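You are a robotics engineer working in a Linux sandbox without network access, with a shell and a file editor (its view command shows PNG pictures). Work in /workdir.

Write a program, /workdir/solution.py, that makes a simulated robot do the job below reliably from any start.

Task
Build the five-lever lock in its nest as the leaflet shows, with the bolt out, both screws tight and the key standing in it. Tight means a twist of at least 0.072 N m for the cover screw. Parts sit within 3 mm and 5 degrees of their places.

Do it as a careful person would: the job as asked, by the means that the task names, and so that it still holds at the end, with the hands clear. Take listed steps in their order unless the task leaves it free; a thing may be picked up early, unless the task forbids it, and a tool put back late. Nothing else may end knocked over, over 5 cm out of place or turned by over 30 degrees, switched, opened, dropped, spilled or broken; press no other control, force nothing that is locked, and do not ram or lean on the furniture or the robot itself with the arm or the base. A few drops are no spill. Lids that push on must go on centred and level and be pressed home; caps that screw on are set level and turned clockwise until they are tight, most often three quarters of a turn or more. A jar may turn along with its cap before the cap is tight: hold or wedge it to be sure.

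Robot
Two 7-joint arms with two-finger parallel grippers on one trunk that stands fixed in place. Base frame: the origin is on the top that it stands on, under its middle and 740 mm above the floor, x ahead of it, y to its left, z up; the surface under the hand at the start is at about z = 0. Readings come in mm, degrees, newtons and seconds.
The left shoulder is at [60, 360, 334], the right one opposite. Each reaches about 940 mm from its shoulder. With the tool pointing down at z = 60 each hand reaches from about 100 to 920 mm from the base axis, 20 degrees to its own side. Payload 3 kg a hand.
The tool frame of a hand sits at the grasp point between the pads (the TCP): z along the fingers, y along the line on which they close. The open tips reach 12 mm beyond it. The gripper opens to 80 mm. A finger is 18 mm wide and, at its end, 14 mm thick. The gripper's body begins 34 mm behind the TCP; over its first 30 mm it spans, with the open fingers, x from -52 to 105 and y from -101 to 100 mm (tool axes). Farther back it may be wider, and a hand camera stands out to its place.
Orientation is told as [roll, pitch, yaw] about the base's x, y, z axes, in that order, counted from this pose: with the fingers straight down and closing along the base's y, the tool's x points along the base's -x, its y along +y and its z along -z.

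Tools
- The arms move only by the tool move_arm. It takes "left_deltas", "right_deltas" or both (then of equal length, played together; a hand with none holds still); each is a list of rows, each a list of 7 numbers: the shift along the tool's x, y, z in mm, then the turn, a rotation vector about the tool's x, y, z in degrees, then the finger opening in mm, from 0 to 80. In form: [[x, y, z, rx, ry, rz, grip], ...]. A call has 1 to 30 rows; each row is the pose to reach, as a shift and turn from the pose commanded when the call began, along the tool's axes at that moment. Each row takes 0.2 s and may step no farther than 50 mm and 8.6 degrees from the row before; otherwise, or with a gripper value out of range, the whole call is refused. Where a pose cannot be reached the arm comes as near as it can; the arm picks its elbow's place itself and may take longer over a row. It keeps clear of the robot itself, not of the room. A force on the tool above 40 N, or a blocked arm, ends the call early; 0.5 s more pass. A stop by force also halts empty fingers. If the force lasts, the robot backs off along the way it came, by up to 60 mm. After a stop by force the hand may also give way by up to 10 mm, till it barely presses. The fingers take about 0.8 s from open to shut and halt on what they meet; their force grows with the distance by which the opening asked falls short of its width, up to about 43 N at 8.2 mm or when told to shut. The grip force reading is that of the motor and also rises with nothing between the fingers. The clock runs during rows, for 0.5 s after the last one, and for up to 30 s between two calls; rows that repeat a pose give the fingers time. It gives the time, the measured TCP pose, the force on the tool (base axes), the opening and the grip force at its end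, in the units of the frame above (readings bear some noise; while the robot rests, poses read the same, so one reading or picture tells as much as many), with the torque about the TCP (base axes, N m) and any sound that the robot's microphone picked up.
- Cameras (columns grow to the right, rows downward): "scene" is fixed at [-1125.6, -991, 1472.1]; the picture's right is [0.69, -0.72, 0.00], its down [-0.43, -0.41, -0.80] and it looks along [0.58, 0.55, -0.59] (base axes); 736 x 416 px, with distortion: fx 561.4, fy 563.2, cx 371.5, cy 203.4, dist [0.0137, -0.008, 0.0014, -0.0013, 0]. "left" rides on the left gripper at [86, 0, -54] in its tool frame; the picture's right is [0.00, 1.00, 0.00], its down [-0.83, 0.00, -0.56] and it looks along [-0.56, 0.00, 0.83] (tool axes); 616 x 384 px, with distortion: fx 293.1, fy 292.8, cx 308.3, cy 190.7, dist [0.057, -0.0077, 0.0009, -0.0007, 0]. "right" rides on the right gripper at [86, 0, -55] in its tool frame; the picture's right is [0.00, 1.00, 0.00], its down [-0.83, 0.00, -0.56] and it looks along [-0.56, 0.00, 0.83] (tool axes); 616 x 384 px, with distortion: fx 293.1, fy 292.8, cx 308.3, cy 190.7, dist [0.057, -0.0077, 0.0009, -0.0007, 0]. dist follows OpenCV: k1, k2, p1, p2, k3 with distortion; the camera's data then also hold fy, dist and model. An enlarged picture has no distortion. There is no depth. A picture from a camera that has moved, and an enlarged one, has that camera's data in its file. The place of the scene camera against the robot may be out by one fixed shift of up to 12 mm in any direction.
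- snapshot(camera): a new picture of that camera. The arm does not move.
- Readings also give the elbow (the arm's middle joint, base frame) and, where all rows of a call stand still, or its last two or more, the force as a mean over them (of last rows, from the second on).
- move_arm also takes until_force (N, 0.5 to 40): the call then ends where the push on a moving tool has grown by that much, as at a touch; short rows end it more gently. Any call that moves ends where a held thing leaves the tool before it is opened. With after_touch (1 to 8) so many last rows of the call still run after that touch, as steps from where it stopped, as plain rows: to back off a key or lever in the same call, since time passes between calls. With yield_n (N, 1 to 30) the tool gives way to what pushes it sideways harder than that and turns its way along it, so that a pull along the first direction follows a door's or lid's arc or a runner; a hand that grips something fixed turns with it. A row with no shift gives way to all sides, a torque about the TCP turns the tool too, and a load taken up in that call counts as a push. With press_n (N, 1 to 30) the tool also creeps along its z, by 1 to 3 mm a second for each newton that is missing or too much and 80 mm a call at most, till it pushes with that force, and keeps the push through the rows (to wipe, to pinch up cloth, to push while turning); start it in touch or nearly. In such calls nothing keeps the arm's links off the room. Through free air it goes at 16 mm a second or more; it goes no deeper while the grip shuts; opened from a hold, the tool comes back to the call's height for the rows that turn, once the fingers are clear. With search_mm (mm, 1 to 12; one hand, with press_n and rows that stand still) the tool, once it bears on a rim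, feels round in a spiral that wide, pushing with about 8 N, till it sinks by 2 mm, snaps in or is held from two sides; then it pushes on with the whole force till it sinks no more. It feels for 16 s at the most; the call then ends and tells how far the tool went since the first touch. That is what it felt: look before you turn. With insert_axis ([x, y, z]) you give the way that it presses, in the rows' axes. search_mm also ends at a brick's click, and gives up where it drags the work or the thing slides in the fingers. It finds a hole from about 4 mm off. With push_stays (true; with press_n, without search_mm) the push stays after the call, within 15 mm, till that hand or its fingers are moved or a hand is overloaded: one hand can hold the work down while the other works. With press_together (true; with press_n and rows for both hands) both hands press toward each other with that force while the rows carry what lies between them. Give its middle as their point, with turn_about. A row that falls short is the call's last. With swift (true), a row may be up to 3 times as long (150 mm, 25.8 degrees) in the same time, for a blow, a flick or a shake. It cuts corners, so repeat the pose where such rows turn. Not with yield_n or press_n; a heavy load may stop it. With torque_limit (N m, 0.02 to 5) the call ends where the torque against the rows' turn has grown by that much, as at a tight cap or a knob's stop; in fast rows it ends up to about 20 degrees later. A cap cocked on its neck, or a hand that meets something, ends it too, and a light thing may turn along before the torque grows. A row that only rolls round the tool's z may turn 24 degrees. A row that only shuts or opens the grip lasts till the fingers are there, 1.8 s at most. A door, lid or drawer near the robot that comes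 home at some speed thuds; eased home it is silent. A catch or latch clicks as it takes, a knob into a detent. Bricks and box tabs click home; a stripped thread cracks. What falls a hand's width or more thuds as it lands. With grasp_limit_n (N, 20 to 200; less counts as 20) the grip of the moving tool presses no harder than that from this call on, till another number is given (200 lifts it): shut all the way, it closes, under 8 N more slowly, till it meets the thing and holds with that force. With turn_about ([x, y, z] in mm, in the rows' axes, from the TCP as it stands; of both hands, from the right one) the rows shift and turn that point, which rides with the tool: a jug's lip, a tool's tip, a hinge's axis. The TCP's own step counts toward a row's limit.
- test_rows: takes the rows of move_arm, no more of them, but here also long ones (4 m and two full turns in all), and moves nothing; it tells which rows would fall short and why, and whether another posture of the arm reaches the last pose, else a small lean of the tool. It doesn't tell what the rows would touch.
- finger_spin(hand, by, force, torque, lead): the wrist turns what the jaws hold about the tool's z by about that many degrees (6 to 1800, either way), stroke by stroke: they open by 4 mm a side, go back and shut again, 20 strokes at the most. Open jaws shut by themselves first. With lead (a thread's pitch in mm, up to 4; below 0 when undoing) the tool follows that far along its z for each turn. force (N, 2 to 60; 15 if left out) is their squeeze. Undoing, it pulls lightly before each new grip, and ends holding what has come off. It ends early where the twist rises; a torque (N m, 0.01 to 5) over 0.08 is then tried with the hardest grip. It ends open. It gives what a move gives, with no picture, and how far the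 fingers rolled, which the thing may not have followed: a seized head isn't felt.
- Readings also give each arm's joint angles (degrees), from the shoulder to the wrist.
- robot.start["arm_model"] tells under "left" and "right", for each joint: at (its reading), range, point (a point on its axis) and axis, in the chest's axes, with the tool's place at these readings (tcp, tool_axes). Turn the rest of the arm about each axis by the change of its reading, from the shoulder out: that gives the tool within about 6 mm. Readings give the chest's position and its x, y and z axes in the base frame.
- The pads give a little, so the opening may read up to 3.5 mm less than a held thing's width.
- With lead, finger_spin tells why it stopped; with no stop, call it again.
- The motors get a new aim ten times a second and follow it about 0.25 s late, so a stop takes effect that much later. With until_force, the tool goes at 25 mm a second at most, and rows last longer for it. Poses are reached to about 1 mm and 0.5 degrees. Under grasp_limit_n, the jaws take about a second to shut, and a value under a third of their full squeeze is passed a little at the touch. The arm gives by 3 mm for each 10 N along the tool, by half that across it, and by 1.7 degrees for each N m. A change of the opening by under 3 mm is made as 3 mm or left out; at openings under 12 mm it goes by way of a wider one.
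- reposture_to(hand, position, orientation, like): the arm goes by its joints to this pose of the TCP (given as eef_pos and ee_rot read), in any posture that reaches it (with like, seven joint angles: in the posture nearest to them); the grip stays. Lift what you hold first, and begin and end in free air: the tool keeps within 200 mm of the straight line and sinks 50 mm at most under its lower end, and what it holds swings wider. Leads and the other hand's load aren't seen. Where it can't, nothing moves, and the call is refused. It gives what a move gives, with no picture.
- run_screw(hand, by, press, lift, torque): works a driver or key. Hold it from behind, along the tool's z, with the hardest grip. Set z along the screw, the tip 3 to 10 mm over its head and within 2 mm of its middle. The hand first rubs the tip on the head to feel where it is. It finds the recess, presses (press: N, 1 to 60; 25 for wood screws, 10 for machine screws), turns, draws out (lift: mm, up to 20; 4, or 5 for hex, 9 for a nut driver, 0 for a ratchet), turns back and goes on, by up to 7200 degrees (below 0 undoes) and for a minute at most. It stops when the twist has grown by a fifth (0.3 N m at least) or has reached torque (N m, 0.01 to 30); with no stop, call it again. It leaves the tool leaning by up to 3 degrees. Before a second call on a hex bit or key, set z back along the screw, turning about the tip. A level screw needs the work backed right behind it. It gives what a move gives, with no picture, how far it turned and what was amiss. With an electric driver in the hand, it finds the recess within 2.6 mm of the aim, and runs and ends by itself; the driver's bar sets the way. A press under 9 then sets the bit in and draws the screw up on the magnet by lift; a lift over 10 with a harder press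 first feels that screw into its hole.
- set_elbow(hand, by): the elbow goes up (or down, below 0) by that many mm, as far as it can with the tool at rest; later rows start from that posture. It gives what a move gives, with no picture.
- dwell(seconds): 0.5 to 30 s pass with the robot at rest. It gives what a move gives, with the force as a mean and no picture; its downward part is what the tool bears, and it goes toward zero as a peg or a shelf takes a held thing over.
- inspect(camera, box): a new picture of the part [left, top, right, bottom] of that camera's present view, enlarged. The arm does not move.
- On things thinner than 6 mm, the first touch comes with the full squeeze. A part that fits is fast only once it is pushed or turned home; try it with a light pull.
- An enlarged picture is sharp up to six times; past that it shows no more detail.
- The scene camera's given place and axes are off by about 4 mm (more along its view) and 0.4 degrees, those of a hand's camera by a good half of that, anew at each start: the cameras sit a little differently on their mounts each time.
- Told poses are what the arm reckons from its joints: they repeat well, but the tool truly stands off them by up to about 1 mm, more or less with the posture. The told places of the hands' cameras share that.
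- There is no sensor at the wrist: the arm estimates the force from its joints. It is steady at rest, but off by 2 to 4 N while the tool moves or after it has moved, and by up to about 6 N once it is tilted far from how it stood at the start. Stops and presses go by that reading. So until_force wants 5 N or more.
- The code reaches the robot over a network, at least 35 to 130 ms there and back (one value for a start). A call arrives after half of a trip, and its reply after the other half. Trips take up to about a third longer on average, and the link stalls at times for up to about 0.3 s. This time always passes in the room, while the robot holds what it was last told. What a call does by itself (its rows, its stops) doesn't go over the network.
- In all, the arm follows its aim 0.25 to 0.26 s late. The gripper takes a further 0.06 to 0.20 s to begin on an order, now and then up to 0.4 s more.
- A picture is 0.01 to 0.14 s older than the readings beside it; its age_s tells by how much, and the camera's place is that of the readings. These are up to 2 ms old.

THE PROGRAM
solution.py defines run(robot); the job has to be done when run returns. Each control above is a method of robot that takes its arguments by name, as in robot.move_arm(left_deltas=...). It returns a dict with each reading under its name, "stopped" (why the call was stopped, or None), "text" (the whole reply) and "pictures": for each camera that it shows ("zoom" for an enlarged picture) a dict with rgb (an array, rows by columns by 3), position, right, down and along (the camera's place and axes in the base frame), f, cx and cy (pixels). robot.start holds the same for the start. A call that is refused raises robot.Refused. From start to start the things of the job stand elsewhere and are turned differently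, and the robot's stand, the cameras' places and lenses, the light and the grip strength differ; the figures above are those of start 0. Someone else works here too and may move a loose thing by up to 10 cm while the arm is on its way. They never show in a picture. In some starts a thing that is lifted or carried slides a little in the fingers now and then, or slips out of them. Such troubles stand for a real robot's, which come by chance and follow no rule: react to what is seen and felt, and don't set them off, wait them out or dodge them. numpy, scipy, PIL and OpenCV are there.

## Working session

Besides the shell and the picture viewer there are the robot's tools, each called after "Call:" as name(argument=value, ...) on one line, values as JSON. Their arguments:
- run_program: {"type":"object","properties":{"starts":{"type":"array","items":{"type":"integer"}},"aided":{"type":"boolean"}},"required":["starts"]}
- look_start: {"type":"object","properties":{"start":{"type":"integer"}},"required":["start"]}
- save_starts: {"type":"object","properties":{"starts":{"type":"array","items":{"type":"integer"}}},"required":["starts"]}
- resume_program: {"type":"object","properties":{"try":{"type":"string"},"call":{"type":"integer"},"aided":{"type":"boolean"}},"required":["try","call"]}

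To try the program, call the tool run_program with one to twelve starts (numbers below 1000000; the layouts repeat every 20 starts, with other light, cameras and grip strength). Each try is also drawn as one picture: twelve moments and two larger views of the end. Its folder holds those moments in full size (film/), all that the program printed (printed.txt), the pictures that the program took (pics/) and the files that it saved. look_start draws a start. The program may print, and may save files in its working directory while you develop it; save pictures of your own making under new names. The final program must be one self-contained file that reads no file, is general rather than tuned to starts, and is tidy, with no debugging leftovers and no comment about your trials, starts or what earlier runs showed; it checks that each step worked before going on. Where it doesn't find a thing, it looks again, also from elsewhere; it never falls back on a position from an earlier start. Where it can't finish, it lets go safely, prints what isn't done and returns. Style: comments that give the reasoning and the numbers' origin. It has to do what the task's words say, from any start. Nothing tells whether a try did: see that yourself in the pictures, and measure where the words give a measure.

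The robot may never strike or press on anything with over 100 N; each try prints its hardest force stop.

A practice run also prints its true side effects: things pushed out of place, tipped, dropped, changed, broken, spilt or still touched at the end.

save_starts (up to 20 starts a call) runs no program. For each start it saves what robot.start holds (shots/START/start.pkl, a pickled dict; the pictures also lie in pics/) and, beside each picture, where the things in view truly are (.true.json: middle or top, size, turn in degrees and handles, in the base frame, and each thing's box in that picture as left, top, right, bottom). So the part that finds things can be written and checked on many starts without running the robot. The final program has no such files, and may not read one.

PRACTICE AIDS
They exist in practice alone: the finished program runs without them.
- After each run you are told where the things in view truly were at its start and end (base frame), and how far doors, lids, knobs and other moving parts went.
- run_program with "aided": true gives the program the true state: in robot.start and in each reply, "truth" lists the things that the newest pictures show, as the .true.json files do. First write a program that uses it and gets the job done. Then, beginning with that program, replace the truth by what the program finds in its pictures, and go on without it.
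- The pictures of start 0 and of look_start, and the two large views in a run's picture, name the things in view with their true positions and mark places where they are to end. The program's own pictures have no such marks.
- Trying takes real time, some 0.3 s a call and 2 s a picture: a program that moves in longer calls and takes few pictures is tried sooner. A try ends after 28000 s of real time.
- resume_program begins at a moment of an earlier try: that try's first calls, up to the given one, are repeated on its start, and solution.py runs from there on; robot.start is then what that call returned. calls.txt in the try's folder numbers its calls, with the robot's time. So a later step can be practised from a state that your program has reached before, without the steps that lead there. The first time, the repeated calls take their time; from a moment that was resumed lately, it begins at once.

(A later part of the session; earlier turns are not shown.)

```bash
cd /workdir; cat src/30_vision.py
```

```text
# ----------------------------------------------------------------------------------------------
# Seeing: fit an edge model to pictures
# ----------------------------------------------------------------------------------------------

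def told_camera(picture):
    axes = np.array([picture['right'], picture['down'], picture['along']], float).T
    return frame(picture['position'], Rotation.from_matrix(axes).as_matrix())


class View:
    """An undistorted picture, the pose of its camera (eye), and the hand that took it."""

    def __init__(self, picture, eye, hand, tool):
        self.rgb = picture['rgb']
        self.image = cv2.GaussianBlur(self.rgb.astype(np.float32), (0, 0), 0.6)
        self.eye, self.hand, self.tool = eye, hand, tool
        self.screens = [(jaws_shape(hand.gap), tool)]  # (shape, pose) of what blocks the sight
        self.gap = hand.gap  #DEV
        self.focal, self.centre = picture['f'], np.array([picture['cx'], picture['cy']], float)
        self.size = np.array(self.rgb.shape[1::-1])

    def project(self, points):
        Q = apply(inv(self.eye), points)
        return self.centre + self.focal * Q[..., :2] / np.maximum(Q[..., 2:], 1)

    def inside(self, pixels, margin=3):
        return (pixels > margin).all(-1) & (pixels < self.size - 1 - margin).all(-1)

    def colours(self, pixels):
        pixels = pixels.astype(np.float32)
        return cv2.remap(self.image, pixels[..., 0], pixels[..., 1], cv2.INTER_LINEAR, borderMode=cv2.BORDER_REPLICATE)

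    def scale(self, points):
        """Pixels per mm at these points."""
        return self.focal / np.linalg.norm(points - self.eye[:3, 3], axis=-1)

    def screened(self, points, screens=()):
        hidden = np.zeros(len(points), bool)
        for shape, T in [*self.screens, *screens]:
            back = inv(T)
            P, eye = apply(back, points), apply(back, self.eye[:3, 3])
            middle, radius = shape.ball
            ray = (P - eye) / np.linalg.norm(P - eye, axis=1)[:, None]
            near = np.linalg.norm(np.cross(ray, middle - eye), axis=1) < radius
            if near.any():
                hidden[near] |= shape.hides(P[near], eye, -0.05)
        return hidden

    def unexplained(self, screens=(), margin=0.0):
        """A mask of the picture without the screens and so many mm round them."""
        mask = np.ones(self.size[::-1], np.uint8)
        for shape, T in [*self.screens, *screens]:
            width = int(np.clip(margin * self.scale(T[:3, 3]), 2, 12))
            for solid in shape.solids:
                if not solid.plain and apply(inv(self.eye) @ T, solid.corners)[:, 2].min() > 20:
                    hull = cv2.convexHull(self.project(apply(T, solid.corners)).astype(np.int32))
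                    cv2.fillPoly(mask, [hull], 0)
                    cv2.polylines(mask, [hull], True, 0, 2 * width)
            for pixel in self.project(apply(T, shape.points)).astype(int).tolist():
                cv2.circle(mask, pixel, width, 0, -1)
        return mask

    def visible(self, shape, T, screens=()):
        """Indices of the edge points that should show."""
        k = shape.showing(apply(inv(T), self.eye[:3, 3]))
        k = k[self.inside(self.project(apply(T, shape.points[k])))]
        return k[~self.screened(apply(T, shape.points[k]), screens)]

    def tangents(self, shape, T, k):
        pixels = self.project(apply(T, shape.points[k]))
        step = self.project(apply(T, shape.points[k] + 0.1 * shape.along[k])) - pixels
        return pixels, step / np.linalg.norm(step, axis=1)[:, None]

    def edges(self, shape, T, k, reach):
        """The best picture edge within reach mm across each point: its pixel, normal and a weight of 0 to 1."""
        pixels, tangent = self.tangents(shape, T, k)
        normal = np.c_[-tangent[:, 1], tangent[:, 0]]
        scale = np.median(self.scale(apply(T, shape.points[k])))
        r = max(reach * scale, 1.5)
        s = np.arange(-int(r + 5), int(r + 5) + 1)
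        across = pixels[:, None] + s[None, :, None] * normal[:, None]
        spread = 0.3 * min(shape.step * scale, 10)
        profile = np.mean([self.colours(across + a * spread * tangent[:, None]) for a in (-1, -0.5, 0, 0.5, 1)], 0)
        slope = np.linalg.norm(gaussian_filter1d(profile, 0.9, axis=1, order=1), axis=2)
        peak = (slope > np.roll(slope, 1, 1)) & (slope >= np.roll(slope, -1, 1)) & (np.abs(s) <= r)
        # Near edges count for more, and strong ones only a little more, so that highlights don't win.
        j = (peak * np.minimum(slope, 3 + 0.25 * slope) * np.exp(-(s / r) ** 2)).argmax(1)
        i = np.arange(len(k))
        a, b, c = slope[i, j - 1], slope[i, j], slope[i, (j + 1) % len(s)]
        offset = s[j] + np.clip(0.5 * (a - c) / np.minimum(a - 2 * b + c, -1e-6), -0.5, 0.5)
        grain = max(0.5, 1.5 * np.percentile(slope, 30))
        weight = peak[i, j] * np.clip((b - grain) / (2 * grain), 0, 1)
        return pixels + offset[:, None] * normal, normal, weight

    def agreement(self, shape, T, screens=()):
        """The share of the expected edges that are there, with the right direction."""
        k = self.visible(shape, T, screens)
        if len(k) < 5:
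            return 0.0
        pixels, tangent = self.tangents(shape, T, k)
        found, normal, weight = self.edges(shape, T, k, 0.35)
        across, along = (np.linalg.norm(self.colours((found + step)[None]) - self.colours((found - step)[None]), axis=2)[0]
                         for step in (normal, tangent))
        # A pose that is mostly out of sight must not pass on a few edges.
        expected = max(len(k), 0.4 * len(shape.showing(apply(inv(T), self.eye[:3, 3]))))
        return (weight * (across > 1.5 * along)).sum() / expected


class Fit:
    """A pose found in pictures; its quality is the share of the expected edges that were there."""

    def __init__(self, pose, views, shape, screens=()):
        self.pose, self.views = pose, views
        self.quality = np.mean([view.agreement(shape, pose, screens) for view in views])
        # Hidden edges count against a fit here, or one that is sunk into a screen would win.
        self.merit = self.quality + np.mean([view.agreement(shape, pose) for view in views])
        self.shape = shape  #DEV


def best(fits):
    return max(fits, key=lambda fit: fit.merit, default=None)


def refine(views, shape, guess, spread, reaches=(2.0, 1.2, 0.8, 0.5, 0.35, 0.3), screens=(), about=None):
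    """Move the guess till the shape's edges lie on those of the pictures.

    spread tells how far it is likely to be off (mm and degrees), along and about the axes of the
    frame `about`; by default those of the base, at the shape's origin.
    """
    about = frame(guess[:3, 3]) if about is None else about
    rest = inv(about) @ guess
    prior = np.diag(1 / np.square(np.asarray(spread, float)))
    x = np.zeros(6)
    for reach in reaches:
        T = about @ from_six(x) @ rest
        nudged = [about @ from_six(x + 0.01 * e) @ rest for e in np.eye(6)]
        H, g = prior.copy(), -prior @ x
        for view in views:
            k = view.visible(shape, T, screens)
            if len(k) < 5:
                continue
            found, normal, weight = view.edges(shape, T, k, reach)
            scale = view.scale(apply(T, shape.points[k]))
            misses = [((view.project(apply(U, shape.points[k])) - found) * normal).sum(1) / scale for U in [T] + nudged]
            J = (np.array(misses[1:]) - misses[0]).T / 0.01
            # Neighbouring points share their errors, so each counts as good to 0.3 mm only.
            weight = weight / (1 + (misses[0] / (0.5 * reach)) ** 2) ** 2 / 0.3 ** 2
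            H += J.T @ (weight[:, None] * J)
            g -= J.T @ (weight * misses[0])
        x += np.linalg.solve(H, g)
    return Fit(about @ from_six(x) @ rest, views, shape, screens)


def scan(view, shape, guesses, reach, cell, keep=4, mask=None, plane=np.eye(4)):
    """Slide each guessed pose up to reach mm along the plane's x and y; return the best (score, pose).

    The picture is redrawn on a few planes at the heights of the shape's edges, where sliding the
    thing just shifts its edges.  The score compares edge directions only, so it depends on neither
    light nor colour.
    """
    eye = apply(inv(plane), view.eye[:3, 3])
    centre = apply(inv(plane) @ guesses[0], shape.ball[0])
    spacing = 1.5 * cell * abs(eye[2] - centre[2]) / reach  # keeps the parallax under a cell
    templates = []
    for T in guesses:
        k = shape.showing(apply(inv(T), view.eye[:3, 3]), 160)
        U = inv(plane) @ T
        ray, along = apply(U, shape.points[k]) - eye, shape.along[k] @ U[:3, :3].T
        layer = np.round((eye[2] + ray[:, 2] - centre[2]) / spacing).astype(int)
        ray /= ray[:, 2:]
        spot = eye + ray * (centre[2] + layer * spacing - eye[2])[:, None]
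        along = along - ray * along[:, 2:]
        doubled = np.exp(2j * np.arctan2(along[:, 1], along[:, 0]))
        direction = np.round(np.angle(doubled) / np.pi * 6).astype(int) % 12
        crosswise = (doubled * doubled.sum().conj()).real < 0
        templates.append(np.c_[crosswise, layer, direction, np.round((spot - centre)[:, :2] / cell).astype(int)])
    r, pad = math.ceil(reach / cell), int(np.abs(np.concatenate(templates)[:, 3:]).max())
    zoom = min(1.0, 1.3 / (cell * view.scale(apply(plane, centre))))
    image, mask = (cv2.resize(a, None, fx=zoom, fy=zoom, interpolation=cv2.INTER_AREA)
                   for a in (view.image, np.float32(view.unexplained() if mask is None else mask)))
    corners = np.array([(-1, -1), (1, -1), (1, 1), (-1, 1)], np.float32) * (r + pad)

    @functools.lru_cache(maxsize=None)
    def field(layer):
        pixels = view.project(apply(plane, centre + np.c_[corners * cell, [layer * spacing] * 4]))
        warp = cv2.getPerspectiveTransform(corners + (r + pad), ((pixels + 0.5) * zoom - 0.5).astype(np.float32))
        flat, seen = (cv2.warpPerspective(a, warp, (2 * (r + pad) + 1,) * 2, flags=cv2.INTER_LINEAR | cv2.WARP_INVERSE_MAP)
                      for a in (image, mask))
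        gx, gy = cv2.Sobel(flat, -1, 1, 0, scale=1 / 8), cv2.Sobel(flat, -1, 0, 1, scale=1 / 8)
        xx, yy, xy = (cv2.transform(a * b, np.ones((1, 3))) for a, b in ((gx, gx), (gy, gy), (gx, gy)))
        norm = xx + yy + 12 + 4 * np.median((xx + yy)[::4, ::4])
        return [cv2.GaussianBlur(cv2.erode(seen, None) * a / norm, (0, 0), 0.8) for a in (yy - xx, -2 * xy)]

    @functools.lru_cache(maxsize=None)
    def response(layer, direction):
        a = direction * np.pi / 6
        return cv2.addWeighted(field(layer)[0], 100 * np.cos(a), field(layer)[1], 100 * np.sin(a), 0, dtype=cv2.CV_16S)

    peaks = []
    for T, template in zip(guesses, templates):
        sums = np.zeros((2, 2 * r + 1, 2 * r + 1), np.int16)
        for group, layer, direction, u, v in (template + (0, 0, 0, pad, pad)).tolist():
            sums[group] += response(layer, direction)[v:v + 2 * r + 1, u:u + 2 * r + 1]
        # Lengthwise and crosswise edges both have to be there, or any long line would score well.
        score = cv2.multiply(np.maximum(sums[0], 0), sums[1], dtype=cv2.CV_32F)
        full = 100 ** 2 * (np.bincount(template[:, 0], minlength=2) + 2).prod()
        for _ in range(min(keep, math.ceil(reach / shape.ball[1]))):
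            _, top, _, (u, v) = cv2.minMaxLoc(score)
            peaks.append((math.sqrt(max(top, 0) / full), plane @ shift((u - r) * cell, (v - r) * cell) @ inv(plane) @ T))
            cv2.circle(score, (u, v), int(shape.ball[1] / cell), 0, -1)
    return distinct(peaks, shape, 4 * cell, keep)


def distinct(peaks, shape, within, keep):
    """The best of these (score, pose), without those whose points all lie near a better one's."""
    probes, kept, seen = shape.points[::len(shape.points) // 12], [], []
    for score, T in sorted(peaks, key=lambda peak: -peak[0]):
        P = apply(T, probes)
        if len(kept) < keep and all(np.linalg.norm(P - Q, axis=1).max() > within for Q in seen):
            kept.append((score, T))
            seen.append(P)
    return kept


def spun(shape, T, cell, sweep=180):
    """The pose T, turned about the vertical in steps that move no point by more than 2.5 cells."""
    middle, radius = shape.ball
    n = math.ceil(math.radians(sweep) * radius / (2.5 * cell))
    about = frame(apply(T, middle))
    return [about @ turn(rz=a) @ inv(about) @ T for a in np.linspace(-sweep, sweep, 2 * n + 1)[sweep == 180:]]


def spots(view, screens, z=4.0, keep=8):
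    """Places at height z where something small and unexplained shows: (strength, place), best first."""
    mask = view.unexplained(screens, 3.0)
    gx, gy = (cv2.Sobel(view.image.mean(2), -1, *order, scale=1 / 8) for order in ((1, 0), (0, 1)))
    weight = mask / (gx * gx + gy * gy + 25)
    px = view.focal / (view.eye[2, 3] - z)
    xx, yy, xy = (cv2.GaussianBlur(a * weight, (0, 0), 4 * px) for a in (gx * gx, gy * gy, gx * gy))
    strength = (xx + yy) / 2 - np.hypot((xx - yy) / 2, xy)  # great only where edges run in all directions
    found = []
    for _ in range(keep):
        _, top, _, pixel = cv2.minMaxLoc(strength)
        ray = view.eye[:3, :3] @ np.r_[(pixel - view.centre) / view.focal, 1]
        found.append((top, view.eye[:3, 3] + ray * (z - view.eye[2, 3]) / ray[2]))
        cv2.circle(strength, pixel, int(18 * px), 0, -1)
    return found
```

```bash
cd /workdir; cat src/40_room.py
```

```text
# ----------------------------------------------------------------------------------------------
# The things on the bench, how the parts are held, and how much room there is
# ----------------------------------------------------------------------------------------------

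class Thing:
    """cell is the grid (mm) on which it is searched for; rests are the ways it can lie, the usual one first."""

    def __init__(self, name, shape, cell=3.0, rests=(np.eye(4),), pose=None):
        self.name, self.shape, self.cell, self.rests, self.pose = name, shape, cell, rests, pose

    def middle(self):
        return apply(self.pose, self.shape.ball[0])

    def matches(self, view, T):
        return True


# The pads close along the axis on the point; they reach so far below it, and the part's faces so
# far above it.
Hold = collections.namedtuple('Hold', 'point axis width below above')
X, Y, Z = np.eye(3)


class Part(Thing):
    """A thing to build in.  place is given in the case's frame; it is lined up entry mm above that."""
    pitches = (20, 10, 30, 0, 40, -10, 46, -20, -30)  # best first: the camera sees more from higher up
    squeeze = 200  # N, the hardest grip
    sink = -0.6  # how far the fingertips may reach below its underside
    let_go = 0.0  # how far above its place it is released
    slack = 6  # how much the jaws open for that
    tip = 22  # from how steep a tilt it still falls flat when it is let go on the bench
    loose = (1.8, 1.6, 3, 4)  # how far off its place it may seem: sideways, in height, tilted and turned

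    def __init__(self, name, shape, cell, rests, holds, place, entry):
        super().__init__(name, shape, cell, rests)
        self.holds, self.place, self.entry = holds, place, entry
        self.flats = rests[:1]  # the ways in which it is put down on the bench
        self.sure = False  # whether its pose is good enough to plan a grasp

    def goals(self, case):
        return [(case @ self.place, 0)]

    def nearest_goal(self, goal, T):
        """Of the goals that are as good as this one, the one nearest to the pose T."""
        return goal

    def resting(self, case):
        """Where it comes to lie once it is let go in its place."""
        return case @ self.place

    def tidied(self, T):
        """Of the poses that look alike, the one that the holds are meant for."""
        return T

    def is_home(self, case):
        """Within the task's 3 mm and 5 degrees; a part that hangs on a rim is 2.4 mm or more too high."""
        off = to_six(inv(self.resting(case)) @ self.pose)
        return (np.abs([np.hypot(*off[:2]), off[2], np.hypot(*off[3:5]), off[5]]) < self.loose).all()

    def set_downs(self, flat):
        """Poses on the bench from which it falls into this one, each with its tilt.

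        Near the bench the tool can swing through only 80 degrees, too few to right a part that has toppled.
        """
        if self.pose[2, :3] @ flat[2, :3] > 0.7:
            return [(flat, 0)]
        about = frame(self.shape.ball[0])
        tilted = [(flat @ about @ turn(*(a * hold.axis)) @ inv(about), abs(a))
                  for hold in self.holds for a in np.multiply((-0.5, 0.5, -1, 1), self.tip)]
        return [(flat, 0)] + [(raised(T, -apply(T, self.shape.points)[:, 2].min()), a) for T, a in tilted]


class Lever(Part):
    sink = 1.8  # its edges are only 2 mm high
    slack = 4  # the case's wall stands right behind one finger
    tip = 74
    loose = (2.0, 2.8, 3.5, 5)  # one that hangs on a pin is 5.7 mm or more too high
    # Colour of each dot against the brass round it: logarithms of the ratios in red, green and blue.
    DOTS = {'red': (-0.14, -1.01, -0.39), 'green': (-1.28, -0.25, -0.14), 'white': (-0.02, 0.16, 0.82),
            'blue': (-1.27, -0.65, 0.76), 'black': (-1.26, -1.08, -0.37)}

    def __init__(self, colour, level):
        holds = [Hold((-47, 0, 1), Y, 24, 2.8, 1), Hold((-23, 0, 1), X, 62, 2.8, 1)]
        # The pack starts on the bolt's 2.9 mm tail and grows by 2.3 mm a lever; the pivot ends at z = 30.
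        z = FLOOR + 3 + 2.3 * level
        super().__init__(colour + ' lever', LEVERS[colour], 1.3, [np.eye(4), shift(z=2) @ turn(rx=180)], holds,
                         shift(*PIVOT, z) @ turn(rz=1.5), 32 - z)  # turned a little, to make room at the wall
        self.colour = colour
        self.let_go = max(2.5, 18.5 - z)  # on both pins by then, and the fingers' shanks still clear the rim

    def resting(self, case):
        return case @ frame(self.place[:3, 3])

    def matches(self, view, T):
        if lean(T) > 90:
            return True
        dot = [(x, y, 2) for r in (1.5, 3, 4.5) for x, y in arc(*DOT, r, n=12)]
        brass = [(x, y, 2) for x in np.linspace(-52, -26, 12) for y in (-9, 9)]
        dot, brass = (np.median(view.colours(view.project(apply(T, P))[None])[0], 0) + 5 for P in (dot, brass))
        off = np.log(dot / brass) - np.array(list(self.DOTS.values()))
        off -= 0.6 * off.mean(1, keepdims=True)  # brass shines, so its brightness tells less than its hue
        return list(self.DOTS)[np.linalg.norm(off, axis=1).argmin()] == self.colour


class Curtain(Part):
    def tidied(self, T):
        return T @ shift(z=18.5) @ turn(ry=180) if lean(T) > 100 else T  # both ends are alike


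class Screw(Part):
    """It is taken by the head with the tool leaning one way, and stands upright once the tool leans the other."""
    pitches = (50, 45, 40, -30, -25, 0)
    squeeze = 20
    let_go = 0.1
    tip = 50

    def __init__(self, name, boss):
        holds = [Hold((0, 0, 1.5), turn(rz=a)[:3, 1], 9.2, 4, 1.5) for a in (0, 90, 45, 135)]
        holds += [Hold((0, y, -3.9), Z, 16.2, 4, 1.5) for y in (-5, 5)]  # end to end, for one that lies along a wall
        # Lying, it rests on its head's rim and its tip.  Its place here is only the start of the
        # thread: the tip 4 mm into the hole.
        super().__init__(name, SCREW, 0.7, [shift(z=4.5) @ turn(ry=77), shift(z=4.2) @ turn(ry=180)], holds,
                         shift(*boss, RIM + 8), 6.5)
        self.hole = shift(*boss, RIM)

    def goals(self, case):
        return [(case @ self.place @ turn(rz=a), 0) for a in range(0, 360, 30)]

    def nearest_goal(self, goal, T):
        return goal @ turn(rz=heading(inv(goal) @ T))

    def resting(self, case):
        return raised(case @ self.hole, 5)  # on the first turn of the thread

    def tidied(self, T):
        return T @ turn(rz=math.degrees(math.atan2(-T[2, 1], -T[2, 0]))) if 20 < lean(T) < 160 else T

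    def is_home(self, case):
        x, y, z = (inv(case @ self.hole) @ self.pose)[:3, 3]
        return np.hypot(x, y) < 1.8 and -1.5 < z < 8 and lean(self.pose) < 10


def lock_parts():
    """The loose parts in the leaflet's order, steps 2 to 11."""
    bolt = Part('bolt', BOLT, 2.0, [np.eye(4), shift(z=13) @ turn(rx=90), shift(z=13) @ turn(rx=-90)],
                # By the heavy head; the tips stay 6.5 mm up, clear of the tail and of the nest's brackets.
                [Hold((-39.35, 0, 12), X, 35.3, 5.5, 6), Hold((-53.5, 0, 12), Y, 26, 5.5, 6)],
                shift(-14.9, 12, FLOOR), 23.5)  # thrown out: the pivot stands in the slot's inner end
    levers = [Lever(colour, level) for level, colour in enumerate(LEVERS)]
    toppled = [shift(z=7.5) @ turn(ry=90) @ turn(rz=a) for a in (-15, 195, 90, -90)]
    holds = [Hold((0, 0, 12.5), X, 15, 6, 6), Hold((0, -1.95, 12.5), Y, 18.9, 6, 6)]
    holds += [Hold((1.3 * side, -2.1, 12.5), turn(rz=15 * side)[:3, 1], 19.7, 6, 6) for side in (-1, 1)]  # level once it has toppled
    holds += [Hold((0, -2, 9.25), Z, 18.5, 6, 6)]
    curtain = Curtain('curtain', CURTAIN, 1.0, [np.eye(4), *toppled], holds, shift(*KEYHOLE, FLOOR), 5)
    cover = Part('cover', COVER, 2.5, [np.eye(4)],  # by the escutcheon
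                 [Hold((1, -23, 9), X, 16.8, 5.4, 5.3), Hold((1, -23, 9), Y, 24.9, 5.4, 5.3)], shift(z=BOSS_TOP), 5)
    screws = [Screw('screw %d' % (i + 1), boss) for i, boss in enumerate(BOSSES)]
    key = Part('key', KEY, 1.2, [np.eye(4), shift(z=3) @ turn(ry=90), shift(z=3) @ turn(ry=-90)],
               # By the bow's rim, so that the camera sees the key's face and not just its edge.
               [Hold((0, 0, 63.1), turn(rx=a)[:3, 1], 26, 6, 6) for a in (0, 28, -28)], shift(*KEYHOLE, FLOOR), 36)
    key.pitches, key.flats = (0, 10, 20, -10, 30, 40, -20, 46, -30), key.rests[1:]
    key.loose = (2.0, 2.5, 4, 5)
    return bolt, levers, curtain, cover, screws, key


def skin(*ranges, step):
    """Points on the faces of a box."""
    P = np.stack(np.meshgrid(*(np.linspace(a, b, 1 + math.ceil((b - a) / step)) for a, b in ranges)), -1).reshape(-1, 3)
    return P[((P == P.min(0)) | (P == P.max(0))).any(1)]


def padded(points, room):
    return np.c_[points, np.full(len(points), room)]


PAD = skin((-9, 9), (0, 14.5), (-5.7, 12), step=2.3)  # a fingertip, with y counted from its gripping face


@functools.lru_cache(maxsize=None)
def hand_skin(opening):
    """Points on the hand in the tool's frame, each with the room that it should keep."""
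    shank = skin((-9.5, 9.5), (8, 15), (-36, -5.7), step=4)
    shank[:, 1] += (-5.7 - shank[:, 2]) / 30 * (14 + 11 * (shank[:, 1] - 8) / 7)
    finger = np.r_[padded(PAD, 0), padded(shank, 1.5)] + (0, opening / 2, 0, 0)
    camera = skin((24, 109), (-25, 25), (-90, -49), step=8)
    camera[:, 2] = np.minimum(camera[:, 2], np.interp(camera[:, 0], (95, 109), (-49, -68)))
    body = np.r_[skin((-24, 24), (-102, 102), (-100, -34), step=8), skin((-52.5, -30), (-16, 16), (-80, -45), step=8), camera]
    wrist = [(x, y, z) for z in range(-260, -100, 15) for x, y in arc(0, 0, 50 if z > -150 else 62)]
    return np.r_[finger, finger * (1, -1, 1, 1), padded(body, 3), padded(wrist, 8)]


def moved(T, points):
    """Apply a pose to padded points."""
    return np.c_[apply(T, points[:, :3]), points[:, 3]]


def grasp(part, hold, sign, pitch):
    """The tool's pose for this hold, leaning by pitch about the line on which the jaws close."""
    y = part.pose[:3, :3] @ hold.axis * sign
    x = np.cross(y, Z) / np.linalg.norm(np.cross(y, Z))
    axes = np.c_[x, y, np.cross(x, y)]
    point = apply(part.pose, hold.point)
    below = min(hold.below, ((point - apply(part.pose, part.shape.points)) @ axes[:, 2]).max() + part.sink)
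    tool = tool_pose((0, 0, 0), pitch=pitch)
    face = apply(tool, PAD[PAD[:, 1] == 0])
    lowest = face[:, 2].min()
    middle = face[face[:, 2] < lowest + below + hold.above, 0].mean()  # of the pads' share that bears
    return frame(point, axes) @ shift(-middle, 0, -below - lowest) @ tool


class Room:
    def __init__(self, things):
        self.things = things

    def screens(self, *without):
        return [(thing.shape, thing.pose) for thing in self.things if thing.pose is not None and thing not in without]

    def clearance(self, points, *without):
        """The least room (mm, up to 30) between padded points and the bench or anything on it."""
        least = min(30.0, (points[:, 2] - points[:, 3]).min())
        for shape, T in self.screens(*without):
            middle, radius = shape.ball
            near = points[np.linalg.norm(points[:, :3] - apply(T, middle), axis=1) - points[:, 3] < radius + least]
            if len(near):
                least = min(least, (shape.distance(apply(inv(T), near[:, :3])) - near[:, 3]).min())
        return least
```

```bash
cd /workdir; cat src/50_hand.py
```

```text
# ----------------------------------------------------------------------------------------------
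# One hand: moving, gripping and looking
# ----------------------------------------------------------------------------------------------

class Trouble(Exception):
    """A step did not work."""


class Hand:
    def __init__(self, robot, side):
        self.robot, self.side = robot, side
        self.sign = 1 if side == 'left' else -1
        self.shoulder = np.add(robot.start['chest position'], robot.start['arm_model'][side]['point'][1])
        self.read(robot.start)
        self.aim = self.pose  # the commanded pose, which rows count from
        self.opening = 80.0
        self.elbow_set_at = np.eye(4)
        self.part = self.held = None  # what it holds, and that part's pose in the tool's frame
        picture = robot.start['pictures'][side]
        self.mount = self.told_mount = inv(self.pose) @ told_camera(picture)
        self.focal, self.centre = picture['f'], np.array([picture['cx'], picture['cy']])
        self.picture_size = np.array(picture['rgb'].shape[1::-1])

    def read(self, reply):
        self.reply = reply
        _clock[0] = reply['time_s']  #DEV
        self.pose = tool_pose(reply[self.side + '_eef_pos'], *reply[self.side + '_ee_rot'])
        self.gap = reply[self.side + '_finger_gap']
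        self.joints = reply[self.side + '_joint angles']

    def robot_time(self): return _clock[0]  #DEV

    # -- where it can go

    def polar(self, T):
        """Bearing and distance from the shoulder, height, the wrist's roll (about joint 7), pitch and roll."""
        dx, dy = T[:2, 3] - self.shoulder[:2]
        bearing = math.degrees(math.atan2(dy, dx))
        yaw, pitch, roll = Rotation.from_matrix((T @ DOWN)[:3, :3]).as_euler('ZYX', degrees=True)
        return np.array([bearing, math.hypot(dx, dy), T[2, 3], (self.sign * (yaw - bearing) + 225) % 360 - 225, pitch, roll])

    def from_polar(self, v):
        bearing, distance, z, twist, pitch, roll = v
        x, y = self.shoulder[:2] + distance * turn(rz=bearing)[:2, 0]
        return tool_pose((x, y, z), roll, pitch, bearing + self.sign * twist)

    def wrist(self, T):
        """The wrist's middle: 207 mm behind the TCP, and 88 mm aside toward the shoulder."""
        behind = apply(T, (0, 0, -207))
        aside = (self.shoulder - behind) * (1, 1, 0)
        aside -= T[:3, 2] * (aside @ T[:3, 2])
        return behind + 88 * aside / np.linalg.norm(aside)

    def strain(self, T):
        """0 where the arm is at ease, and growing toward its limits.

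        The elbow's range keeps the wrist 205 to 719 mm from the shoulder; joint 7 ends at -209 and 119 degrees.
        """
        span, twist = np.linalg.norm(self.wrist(T) - self.shoulder), self.polar(T)[3]
        if not (200 < span < 715 and -212 < twist < 122):
            return math.inf
        return max(0, 260 - span, span - 655) / 15 + max(0, abs(twist + 45) - 125) / 12

    def body(self, T, opening, loaded=True):
        """Padded points on the hand, its wrist and its load, with the tool at T."""
        points = [moved(T, hand_skin(round(opening))), padded([self.wrist(T)], 58)]
        if self.part and loaded:
            points.append(padded(apply(T @ self.held, self.part.shape.points[::3]), 0))
        return np.concatenate(points)

    def arc_way(self, A, B, height, pace):
        """Poses from above A to above B, at least so high, round the shoulder and within the wrist's range."""
        a, b = self.polar(A), self.polar(B)
        a[2], b[2] = max(a[2], height), max(b[2], height)
        length = math.hypot(math.radians(b[0] - a[0]) * max(a[1], b[1]), *(b - a)[1:3])
        angle = math.hypot(b[0] - a[0] + self.sign * (b[3] - a[3]), *(b - a)[4:])
        n = max(1, math.ceil(length / pace), math.ceil(angle / (pace / 5)))
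        return [self.from_polar(a + (b - a) * i / n) for i in range(n + 1)]

    def can_follow(self, poses):
        """Ask the controller whether the arm gets through these poses."""
        poses = [poses[round(i)] for i in np.linspace(0, len(poses) - 1, min(30, len(poses)))]
        try:
            text = self.robot.test_rows(**self.rows(poses, [self.opening] * len(poses)))['text']
        except self.robot.Refused as refusal:
            log('   refused', refusal)  #DEV
            return False
        if 'every row is in reach' not in text: log('   test', self.side, text[:230].replace('\n', ' '))  #DEV
        return 'every row is in reach' in text

    # -- moving

    def rows(self, poses, openings):
        rows, spin = [], np.zeros(3)
        for T, opening in zip(poses, openings):
            v = to_six(inv(self.aim) @ T)
            long_way = v[3:] * (1 - 360 / max(np.linalg.norm(v[3:]), 1))  # a turn may go on past 180 degrees
            spin = min(v[3:], long_way, key=lambda r: np.linalg.norm(r - spin))
            rows.append([float(a) for a in (*v[:3], *spin, opening)])
        return {self.side + '_deltas': rows}

    def play(self, poses, openings=None, **options):
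        """Run rows through these poses, 20 a call so that no call turns the tool by 180 degrees.

        Returns whether the last pose was reached.
        """
        openings = np.clip(np.broadcast_to(self.opening if openings is None else openings, len(poses)), 0, 80)
        poses, openings = mishap(self, poses, openings)  #DEV
        for i in range(0, len(poses), 20):
            self.read(self.robot.move_arm(**self.rows(poses[i:i + 20], openings[i:i + 20]), **options))
            self.aim, self.opening = poses[i:i + 20][-1], openings[i:i + 20][-1]
            off, angle = apart(self.aim, self.pose)
            if self.reply['stopped'] or off > 3 or angle > 1.5: show(self, '   !')  #DEV
            if self.reply['stopped'] or off > 2.5 or angle > 1:
                self.aim = self.pose
            if self.part and self.gap < self.grip_width - 2.5:
                self.part.pose, self.part.sure = self.pose @ self.held, False
                lost, self.part = self.part, None
                raise Trouble('the %s slipped out of the fingers' % lost.name)
            if self.reply['stopped'] or off > 8 or angle > 3:
                return False
        return True

    def move(self, target, pace=40.0, **options):
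        return self.play(steps(self.aim, target, pace), **options)

    def go(self, target, pace=40.0):
        if not self.move(target, pace):
            raise Trouble('the %s arm was stopped' % self.side)

    def rise(self, dz, pace=15.0):
        self.go(raised(self.aim, dz), pace)

    def grip(self, opening, **options):
        self.play([self.aim] * 3, opening, **options)

    def settle(self, T, within):
        """Go to T and work off what the joints' friction leaves sideways (about 0.5 mm a move)."""
        self.go(T, 10)
        for _ in range(4):
            miss = T[:3, 3] - self.pose[:3, 3]
            if np.hypot(*miss[:2]) <= within:
                break
            log('      settle', miss)  #DEV
            self.go(shift(*(0.7 * miss)) @ self.aim)

    def lower(self, z, pace=2.0):
        """Go straight down till the TCP is at z or something is touched; return how far it fell short."""
        end = raised(self.aim, z - self.pose[2, 3])
        near = raised(end, np.clip(self.pose[2, 3] - z, 0, 3))  # a fingertip meets the bench hard unless it creeps
        self.play(steps(self.aim, near, pace) + steps(near, end, 1), until_force=6)
        return self.pose[2, 3] - z

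    def feel_in(self):
        """Press down lightly and feel round till what is held sinks in."""
        down = [float(v) for v in -self.aim[2, :3]]
        self.play([self.aim] * 3, press_n=8, search_mm=3, insert_axis=down)
        show(self, '   felt')  #DEV
        self.aim = self.pose

    def raise_elbow(self):
        """The controller lets the elbow drift aside, where it could meet the room; joint 3 tells how far."""
        if abs(self.joints[2]) > (35 if self.part else 22) and apart(self.pose, self.elbow_set_at)[0] > 50:
            before = np.round(self.joints)  #DEV
            self.read(self.robot.set_elbow(hand=self.side, by=200))
            self.elbow_set_at = self.pose
            log('   elbow', self.side, before, np.round(self.joints), self.reply[self.side + '_elbow'])  #DEV

    # -- looking

    def picture(self, lo, hi):
        """An enlarged picture that holds this window of the camera's view."""
        lo, hi = np.clip(lo, 0, self.picture_size), np.clip(hi, 0, self.picture_size)
        size = self.picture_size * np.clip(((hi - lo) / self.picture_size).max(), 1 / 6, 1)
        lo = np.clip((lo + hi - size) / 2, 0, self.picture_size - size)
        picture = self.robot.inspect(camera=self.side, box=[int(v) for v in (*lo, *(lo + size))])['pictures']['zoom']
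        tool = told_camera(picture) @ inv(self.told_mount)
        return View(picture, tool @ self.mount, self, tool)

    def look(self, points, margin=5.0):
        """An enlarged picture that holds these points with so many mm round them."""
        Q = apply(inv(self.pose @ self.mount), points)
        depth = np.maximum(Q[:, 2:], 20)
        pixels, pad = self.centre + self.focal * Q[:, :2] / depth, self.focal * margin / depth
        return self.picture((pixels - pad).min(0), (pixels + pad).max(0))

    def panorama(self):
        """The whole view at twice the sharpness, put together from its quarters."""
        size = self.picture_size
        whole = {'rgb': np.zeros((*2 * size[::-1], 3), np.uint8), 'f': 2 * self.focal, 'cx': size[0], 'cy': size[1]}
        for corner in itertools.product((0, 0.48), repeat=2):
            tile = self.picture(size * corner, size * np.add(corner, 0.52))
            k = whole['f'] / tile.focal
            cv2.warpAffine(tile.rgb, np.c_[k * np.eye(2), size - k * tile.centre], tuple(2 * size), whole['rgb'],
                           cv2.INTER_LINEAR, cv2.BORDER_TRANSPARENT)
        return View(whole, tile.eye, self, tile.tool)

    def calibrate(self):
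        """Find where the camera truly sits (some 5 mm and 0.3 degrees off at most) from its view of the open pads."""
        views = [self.look([apply(self.pose, (2, side * 46, 3))], 23) for side in (-1, 1)]
        pads = copy.copy(jaws_shape(self.gap))
        pads.solids = []
        for view in views:
            view.eye, view.screens = self.told_mount, []

        def fitted(views, T):
            return refine(views, pads, T, (3, 3, 3, 0.25, 0.25, 0.25), (2.5, 1.5, 1.0, 0.6, 0.4, 0.3, 0.2),
                          about=frame(self.told_mount[:3, 3]))

        # One pad first: with the distance wrong, a fit to both would cling to one of them.
        guesses = [shift(*(depth * self.told_mount[:3, 2])) for depth in (0, -4, 4)]
        fit = best(fitted(views, fitted([view], T).pose)
                   for view in views for _, T in scan(view, pads, guesses, 9, 0.3, 2, plane=self.told_mount))
        log('calibrate', self.side, to_six(fit.pose), 'q %.2f' % fit.quality)  #DEV
        if fit.quality > 0.8:
            self.mount = inv(fit.pose) @ self.told_mount
        return fit.quality > 0.8
```

```bash
cd /workdir; cat src/60_find.py
```

```text
# ----------------------------------------------------------------------------------------------
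# The workplace: getting about and finding things
# ----------------------------------------------------------------------------------------------

LYING = (3, 3, 0.7, 0.25, 0.25, 5)  # the arm's own error leaves the bench's height and tilt a little open
ANYHOW = (3, 3, 4, 8, 8, 5)
SEEN = 0.5  # true fits show 0.6 to 0.95 of the expected edges, false ones under 0.45


class Workplace:
    def __init__(self, robot):
        self.hands = self.left, self.right = Hand(robot, 'left'), Hand(robot, 'right')
        self.leaflet, self.carton = Thing('leaflet', LEAFLET, 8), Thing('carton', CARTON, 4)
        self.nest, self.case = Thing('nest', NEST), Thing('case', CASE, 2.5)
        self.rack, self.block = Thing('rack', RACK), Thing('key block', BLOCK, 2.5)
        self.driver = Thing('screwdriver', DRIVER, rests=[shift(z=6) @ turn(ry=87)])
        self.bolt, self.levers, self.curtain, self.cover, self.screws, self.key = lock_parts()
        self.parts = [self.bolt, *self.levers, self.curtain, self.cover, *self.screws, self.key]
        self.tall = [self.leaflet, self.carton, Thing('mast', MAST, pose=np.eye(4))]
        self.tall += [Thing('arm', ARM_FOOT, pose=shift(*hand.shoulder[:2]) @ shift(-10)) for hand in self.hands]
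        self.room = Room([*self.tall, self.nest, self.case, self.rack, self.block, self.driver, *self.parts])

    # -- getting about

    def way(self, hand, A, B, opening):
        """Poses from A up, across as low as is clear, and down to B; None if there is no way.

        A load travels low, so that it comes to no harm if it slips.
        """
        low, wanted = (min(A[2, 3], B[2, 3]), 10) if hand.part else (70, 25)
        for room, top in ((wanted, low + 160), (3, 450)):
            for height in np.arange(low, top, 12):
                across = hand.arc_way(A, B, height, 20)
                if all(self.room.clearance(hand.body(T, opening), hand.part) >= room for T in across):
                    return hand.arc_way(A, B, height, 25 if hand.part else 40)
        return None

    def travel(self, hand, target, opening=None):
        opening = hand.opening if opening is None else opening
        hand.raise_elbow()
        across = self.way(hand, hand.aim, target, max(opening, hand.opening))
        if across is None:
            raise Trouble('there is no clear way for the %s hand' % hand.side)
        pace = 25 if hand.part else 45
        up = steps(hand.aim, across[0], pace) + [across[0]]  # a repeated row keeps the arm from cutting the corner
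        poses = up + [T for A, B in zip(across, across[1:]) for T in steps(A, B, 48, 8.4)]
        poses += [across[-1]] + steps(across[-1], target, pace)
        if not hand.play(poses, [hand.opening] * len(up) + [opening] * (len(poses) - len(up))):
            raise Trouble('the %s arm was stopped on its way' % hand.side)
        hand.raise_elbow()

    def park(self, hand):
        """The left hand waits high up, since a wall stands at its side; the right one swings outward."""
        home = tool_pose((370, 400, 480)) if hand is self.left else tool_pose((300, -680, 430), yaw=-50)
        if apart(hand.aim, home)[0] > 20:
            self.travel(hand, home, 80)

    def alone(self, hand):
        self.park(self.right if hand is self.left else self.left)

    def reaches(self, hand, targets, opening):
        """Whether the empty hand gets to the first of these poses and on through the others."""
        self.alone(hand)
        hand.raise_elbow()
        across = self.way(hand, hand.aim, targets[0], max(opening, hand.opening))
        return across is not None and hand.can_follow(across[::3] + across[-1:] + list(targets))

    def vantage(self, place, distance):
        """Bring a camera over this place, with room for a step aside; return its hand."""
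        options = []
        for hand, pitch, yaw, more in itertools.product(self.hands, (25, 5), (0, 45, -45, 90, -90), (0, 90)):
            T = tool_pose((0, 0, 0), pitch=pitch, yaw=yaw)
            # The middle of what the fingers leave free lies 25 degrees from the tool's z.
            T[:3, 3] = place - apply(T, hand.mount[:3, 3] + (distance + more) * turn(ry=-25)[:3, 2])
            cost = hand.strain(T) + (25 - pitch) / 15 + abs(yaw) / 60 + more / 40 + apart(hand.aim, T)[0] / 200
            options.append((cost, hand, T))
        for cost, hand, T in sorted(options, key=lambda option: option[0]):
            poses = [T, T @ shift(y=70)]
            if cost < math.inf and all(self.room.clearance(hand.body(P, 80)) > 15 for P in poses) and self.reaches(hand, poses, 80):
                self.travel(hand, T, 80)
                return hand
        return None

    # -- finding

    def sweep(self, thing, sights, screens, rests=None, keep=3):
        """Search whole areas (x0, x1, y0, y1) of views for a thing; return fits, the best first."""
        shape, cell, peaks = thing.shape, thing.cell, []
        for view, (x0, x1, y0, y1) in sights:
            mask = view.unexplained(screens)
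            nx, ny = (math.ceil(side / min(220 * cell, 320)) for side in (x1 - x0, y1 - y0))
            dx, dy = (x1 - x0) / nx, (y1 - y0) / ny
            for i, j, rest in itertools.product(range(nx), range(ny), thing.rests[:1] if rests is None else rests):
                T = shift(*(np.array([x0 + (i + 0.5) * dx, y0 + (j + 0.5) * dy]) - apply(rest, shape.ball[0])[:2])) @ rest
                peaks += [(*peak, view) for peak in scan(view, shape, spun(shape, T, cell), max(dx, dy) / 2 + 5, cell, keep, mask)]
        fits = []
        for score, T, view in sorted(peaks, key=lambda peak: -peak[0])[:keep]:
            fine = max(cell / 2.5, 0.8)
            T = scan(view, shape, spun(shape, T, fine, math.degrees(2.5 * cell / shape.ball[1])), 3 * cell, fine, 1)[0][1]
            fit = refine([view], shape, T, (cell, cell, 1, 0.2, 0.2, 2), np.multiply((2, 1.2, 0.8, 0.5), max(fine, 1)), screens)
            fit.merit = score + fit.quality
            if thing.matches(view, fit.pose):
                fits.append(fit)
        return sorted(fits, key=lambda fit: -fit.merit)

    def closer(self, hand, thing, guesses, reach, spread=LYING, sweep=8, screens=None):
        """Take an enlarged picture and fit the thing near the guessed poses, turned by up to sweep degrees."""
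        shape, screens = thing.shape, self.room.screens(thing) if screens is None else screens
        view = hand.look(np.concatenate([apply(T, shape.points[::5]) for T in guesses]), reach)
        cell = max(thing.cell / 2.5, 1 / view.scale(guesses[0][:3, 3]))
        peaks = scan(view, shape, [U for T in guesses for U in spun(shape, T, cell, sweep)], reach, cell, 6)
        fits = [refine([view], shape, T, spread, screens=screens, about=frame(apply(T, shape.ball[0])))
                for score, T in peaks if score > 0.7 * peaks[0][0]]
        fit = best(fit for fit in fits if thing.matches(view, fit.pose))
        keep(view, thing.name, fit, screens, 'score %.2f' % peaks[0][0])  #DEV
        return fit

    def stereo(self, hand, part, first, doubt=12):
        """Add a view from the hand's new place to the first fit, whose height may be off by doubt mm."""
        shape, middle = part.shape, part.shape.ball[0]
        ray = apply(first.pose, middle) - first.views[0].eye[:3, 3]
        guesses = [shift(*(ray * dz / ray[2])) @ first.pose for dz in sorted(np.arange(-doubt, doubt + 0.1, 0.75), key=abs)]
        view = hand.look(np.concatenate([apply(T, shape.points) for T in guesses[-2:]]), 6)
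        views, screens = first.views + [view], self.room.screens(part)
        T = part.tidied(max(guesses, key=lambda T: view.agreement(shape, T)))
        about = frame(apply(T, middle))
        fit = refine(views, shape, T, ANYHOW, screens=screens, about=about)
        # Small tilts are measured poorly, and a part lies flat more likely than not.
        up = max((rest[2, :3] for rest in part.rests), key=lambda up: up @ T[2, :3])
        flat = about @ frame(axes=Rotation.align_vectors([Z], [T[:3, :3] @ up])[0].as_matrix()) @ inv(about) @ T
        flat = refine(views, shape, flat, (2, 2, 2, 0.25, 0.25, 4), screens=screens, about=about)
        fit = flat if flat.quality > fit.quality - 0.04 else fit
        keep(view, part.name + ' stereo', fit, screens, 'flat' if fit is flat else 'TILTED (flat %.2f)' % flat.quality)  #DEV
        if fit.quality < SEEN:
            return False
        part.pose, part.sure = part.tidied(fit.pose), True
        return True

    def screw_guesses(self, sights, part):
        """Screws mirror the bench, so from afar they show as small bright spots rather than by their outline."""
        screens = self.room.screens(part)
        found = [(strength, place) for view, (x0, x1, y0, y1) in sights for strength, place in spots(view, screens)
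                 if strength > 0.12 and x0 < place[0] < x1 and y0 < place[1] < y1]
        log('  spots', ' '.join('%.2f(%d,%d)' % (s, *p[:2]) for s, p in found))  #DEV
        return [shift(*place[:2]) @ shift(*-apply(part.rests[0], SCREW.ball[0])[:2]) @ part.rests[0]
                for _, place in sorted(found, key=lambda spot: -spot[0])]

    def survey(self):
        """Look over the whole bench from high up."""
        ahead = []
        for hand in self.hands:
            hand.go(raised(hand.aim, 420 - hand.aim[2, 3]))  # above the leaflet, wherever it stands
        for hand in self.hands:
            hand.go(tool_pose((380, 280 * hand.sign, 420), pitch=-5))
            ahead.append((hand.picture((0, 0), hand.picture_size), (380, 760, *sorted((-50 * hand.sign, 600 * hand.sign)))))
        for hand, y in zip(self.hands, (110, -220)):  # here each camera sees what the other's fingers hide
            hand.go(tool_pose((365, y, 400), pitch=34))
            if not hand.calibrate():
                hand.go(tool_pose((400, y, 400)))
                hand.calibrate()
                hand.go(tool_pose((365, y, 400), pitch=34))
        for view, _ in ahead:
            view.eye = view.tool @ view.hand.mount
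        left, right = self.left.panorama(), self.right.panorama()
        sights = [(left, (20, 600, -55, 560)), (right, (20, 600, -600, -55))]
        crossed = [(right, (20, 600, -55, 250)), (left, (20, 600, -360, -55))]

        def note(thing, *choices, on=None, **options):
            """Search these sets of views in turn; return the hand that saw the thing."""
            for choice in choices:
                fits = self.sweep(thing, choice, self.room.screens(thing, on), **options)
                if fits: log('  survey', thing.name, to_six(fits[0].pose), 'merit %.2f q %.2f' % (fits[0].merit, fits[0].quality))  #DEV
                if fits and fits[0].merit > 0.85:
                    thing.pose, thing.sure = fits[0].pose, True
                    return fits[0].views[0].hand
            return None

        note(self.leaflet, ahead[:1], ahead[1:], sights)
        note(self.carton, ahead[1:], ahead[:1])
        hand = note(self.nest, sights, crossed)
        fit = hand and self.closer(hand, self.case, [self.nest.pose, self.nest.pose @ turn(rz=180)], 6, sweep=2)
        if not fit or fit.quality < SEEN:
            raise Trouble('the case was not found')
        self.case.pose = self.nest.pose = fit.pose
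        if note(self.rack, sights, crossed):
            corners = apply(self.rack.pose, RACK.points)
            area = np.c_[corners.min(0), corners.max(0)][:2].ravel()
            for lever in self.levers:
                note(lever, [(left, area)], [(right, area)], on=self.rack, rests=[shift(z=12)], keep=6)
        note(self.cover, sights, crossed)
        hand = note(self.block, sights, crossed)
        if hand:  # the key stands at one end of its block, 3 mm above the bench
            fits = [self.closer(hand, self.key, [self.block.pose @ turn(rz=a) @ shift(25.5, 2, 3)], 6, (2, 2, 1, 2, 2, 3), 5) for a in (0, 180)]
            if best(fits).quality > SEEN:
                self.key.pose, self.key.sure = best(fits).pose, True
        note(self.driver, sights, ahead)
        note(self.bolt, sights, crossed, ahead)
        note(self.curtain, sights, crossed)
        for screw in self.screws:
            for T in self.screw_guesses(sights, screw)[:3]:
                hand = self.left if T[1, 3] > -55 else self.right
                fit = self.closer(hand, screw, [T], 9, sweep=180)
                if fit and fit.quality > 0.35:
                    screw.pose, screw.sure = screw.tidied(fit.pose), True
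                    break
        for view in (left, right): keep_all(view, 'panorama', self.room.screens())  #DEV

    def look_round(self, part, place, reaches):
        """Search for a part that may lie anyhow, and on anything, within so many mm of this place."""
        hand = self.vantage(place, 2.3 * max(reaches))
        if hand is None:
            return False
        # Till two views tell the part's height, there is no knowing what else could hide it.
        tall = [(thing.shape, thing.pose) for thing in self.tall if thing.pose is not None]
        taken = [other.middle() for other in self.parts if other.shape is part.shape and other is not part and other.pose is not None]
        fits = []
        for reach in reaches:
            sights = [(hand.look([place], reach + part.shape.ball[1] / 2), np.repeat(place[:2], 2) + (-reach, reach, -reach, reach))]
            keep_all(sights[0][0], 'round ' + part.name, [])  #DEV
            rests = [raised(rest, z) for rest in part.rests for z in (3, 26)]
            guesses = [fit.pose for fit in self.sweep(part, sights, tall, rests, 8)[:4]]
            if part in self.screws:
                guesses = self.screw_guesses(sights, part)[:2] + guesses
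            for T in guesses:
                if all(np.linalg.norm((middle - apply(T, part.shape.ball[0]))[:2]) > 8 for middle in taken):
                    fit = self.closer(hand, part, self.variants(hand, part, T), 7, ANYHOW, 180 if part in self.screws else 6, tall)
                    fits += [fit] if fit and fit.quality > 0.4 else []
                    taken += [apply(T, part.shape.ball[0])] if part in self.screws else []
                if fits and best(fits).quality > 0.8:
                    break
            if fits and best(fits).quality > 0.65:
                break
        if fits:
            hand.go(hand.aim @ shift(y=70))
        return any(self.stereo(hand, part, fit, 30) for fit in sorted(fits, key=lambda fit: -fit.merit)[:4])

    def variants(self, hand, part, T):
        """Poses that look much like T from where the hand is: tilted, and down on the bench or up on the lock."""
        middle = apply(T, part.shape.ball[0])
        ray = middle - (hand.pose @ hand.mount)[:3, 3]
        if part in self.screws:
            poses = [frame(middle) @ turn(ry=a) @ frame(-SCREW.ball[0]) for a in (0, 55, 77, 100, 180)]
        else:
            tilts = [(0, 0)] + [(a * x, a * y) for a in (14, 30) for x, y in arc(0, 0, 1, n=6)]
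            poses = [frame(middle) @ turn(*tilt) @ frame(-middle) @ T for tilt in tilts]
        return [shift(*(ray * (z - apply(U, part.shape.points)[:, 2].min()) / ray[2])) @ U for U in poses for z in (4, 26)]

    def locate(self, part):
        """Find a part again: near where it was (it may have been moved by 100 mm), else anywhere."""
        start = self.case.middle() if part.pose is None else part.middle()
        if part.pose is not None and self.look_round(part, np.r_[start[:2], 10], (45, 125)):
            return
        places = [np.array([x, self.case.pose[1, 3] + y, 10.0]) for x in (170, 400) for y in (-400, -150, 100, 350)]
        for place in sorted(places, key=lambda place: np.linalg.norm(place - start)):
            if self.look_round(part, place, (140,)):
                return
        part.pose = None
        raise Trouble('the %s was not found' % part.name)
```

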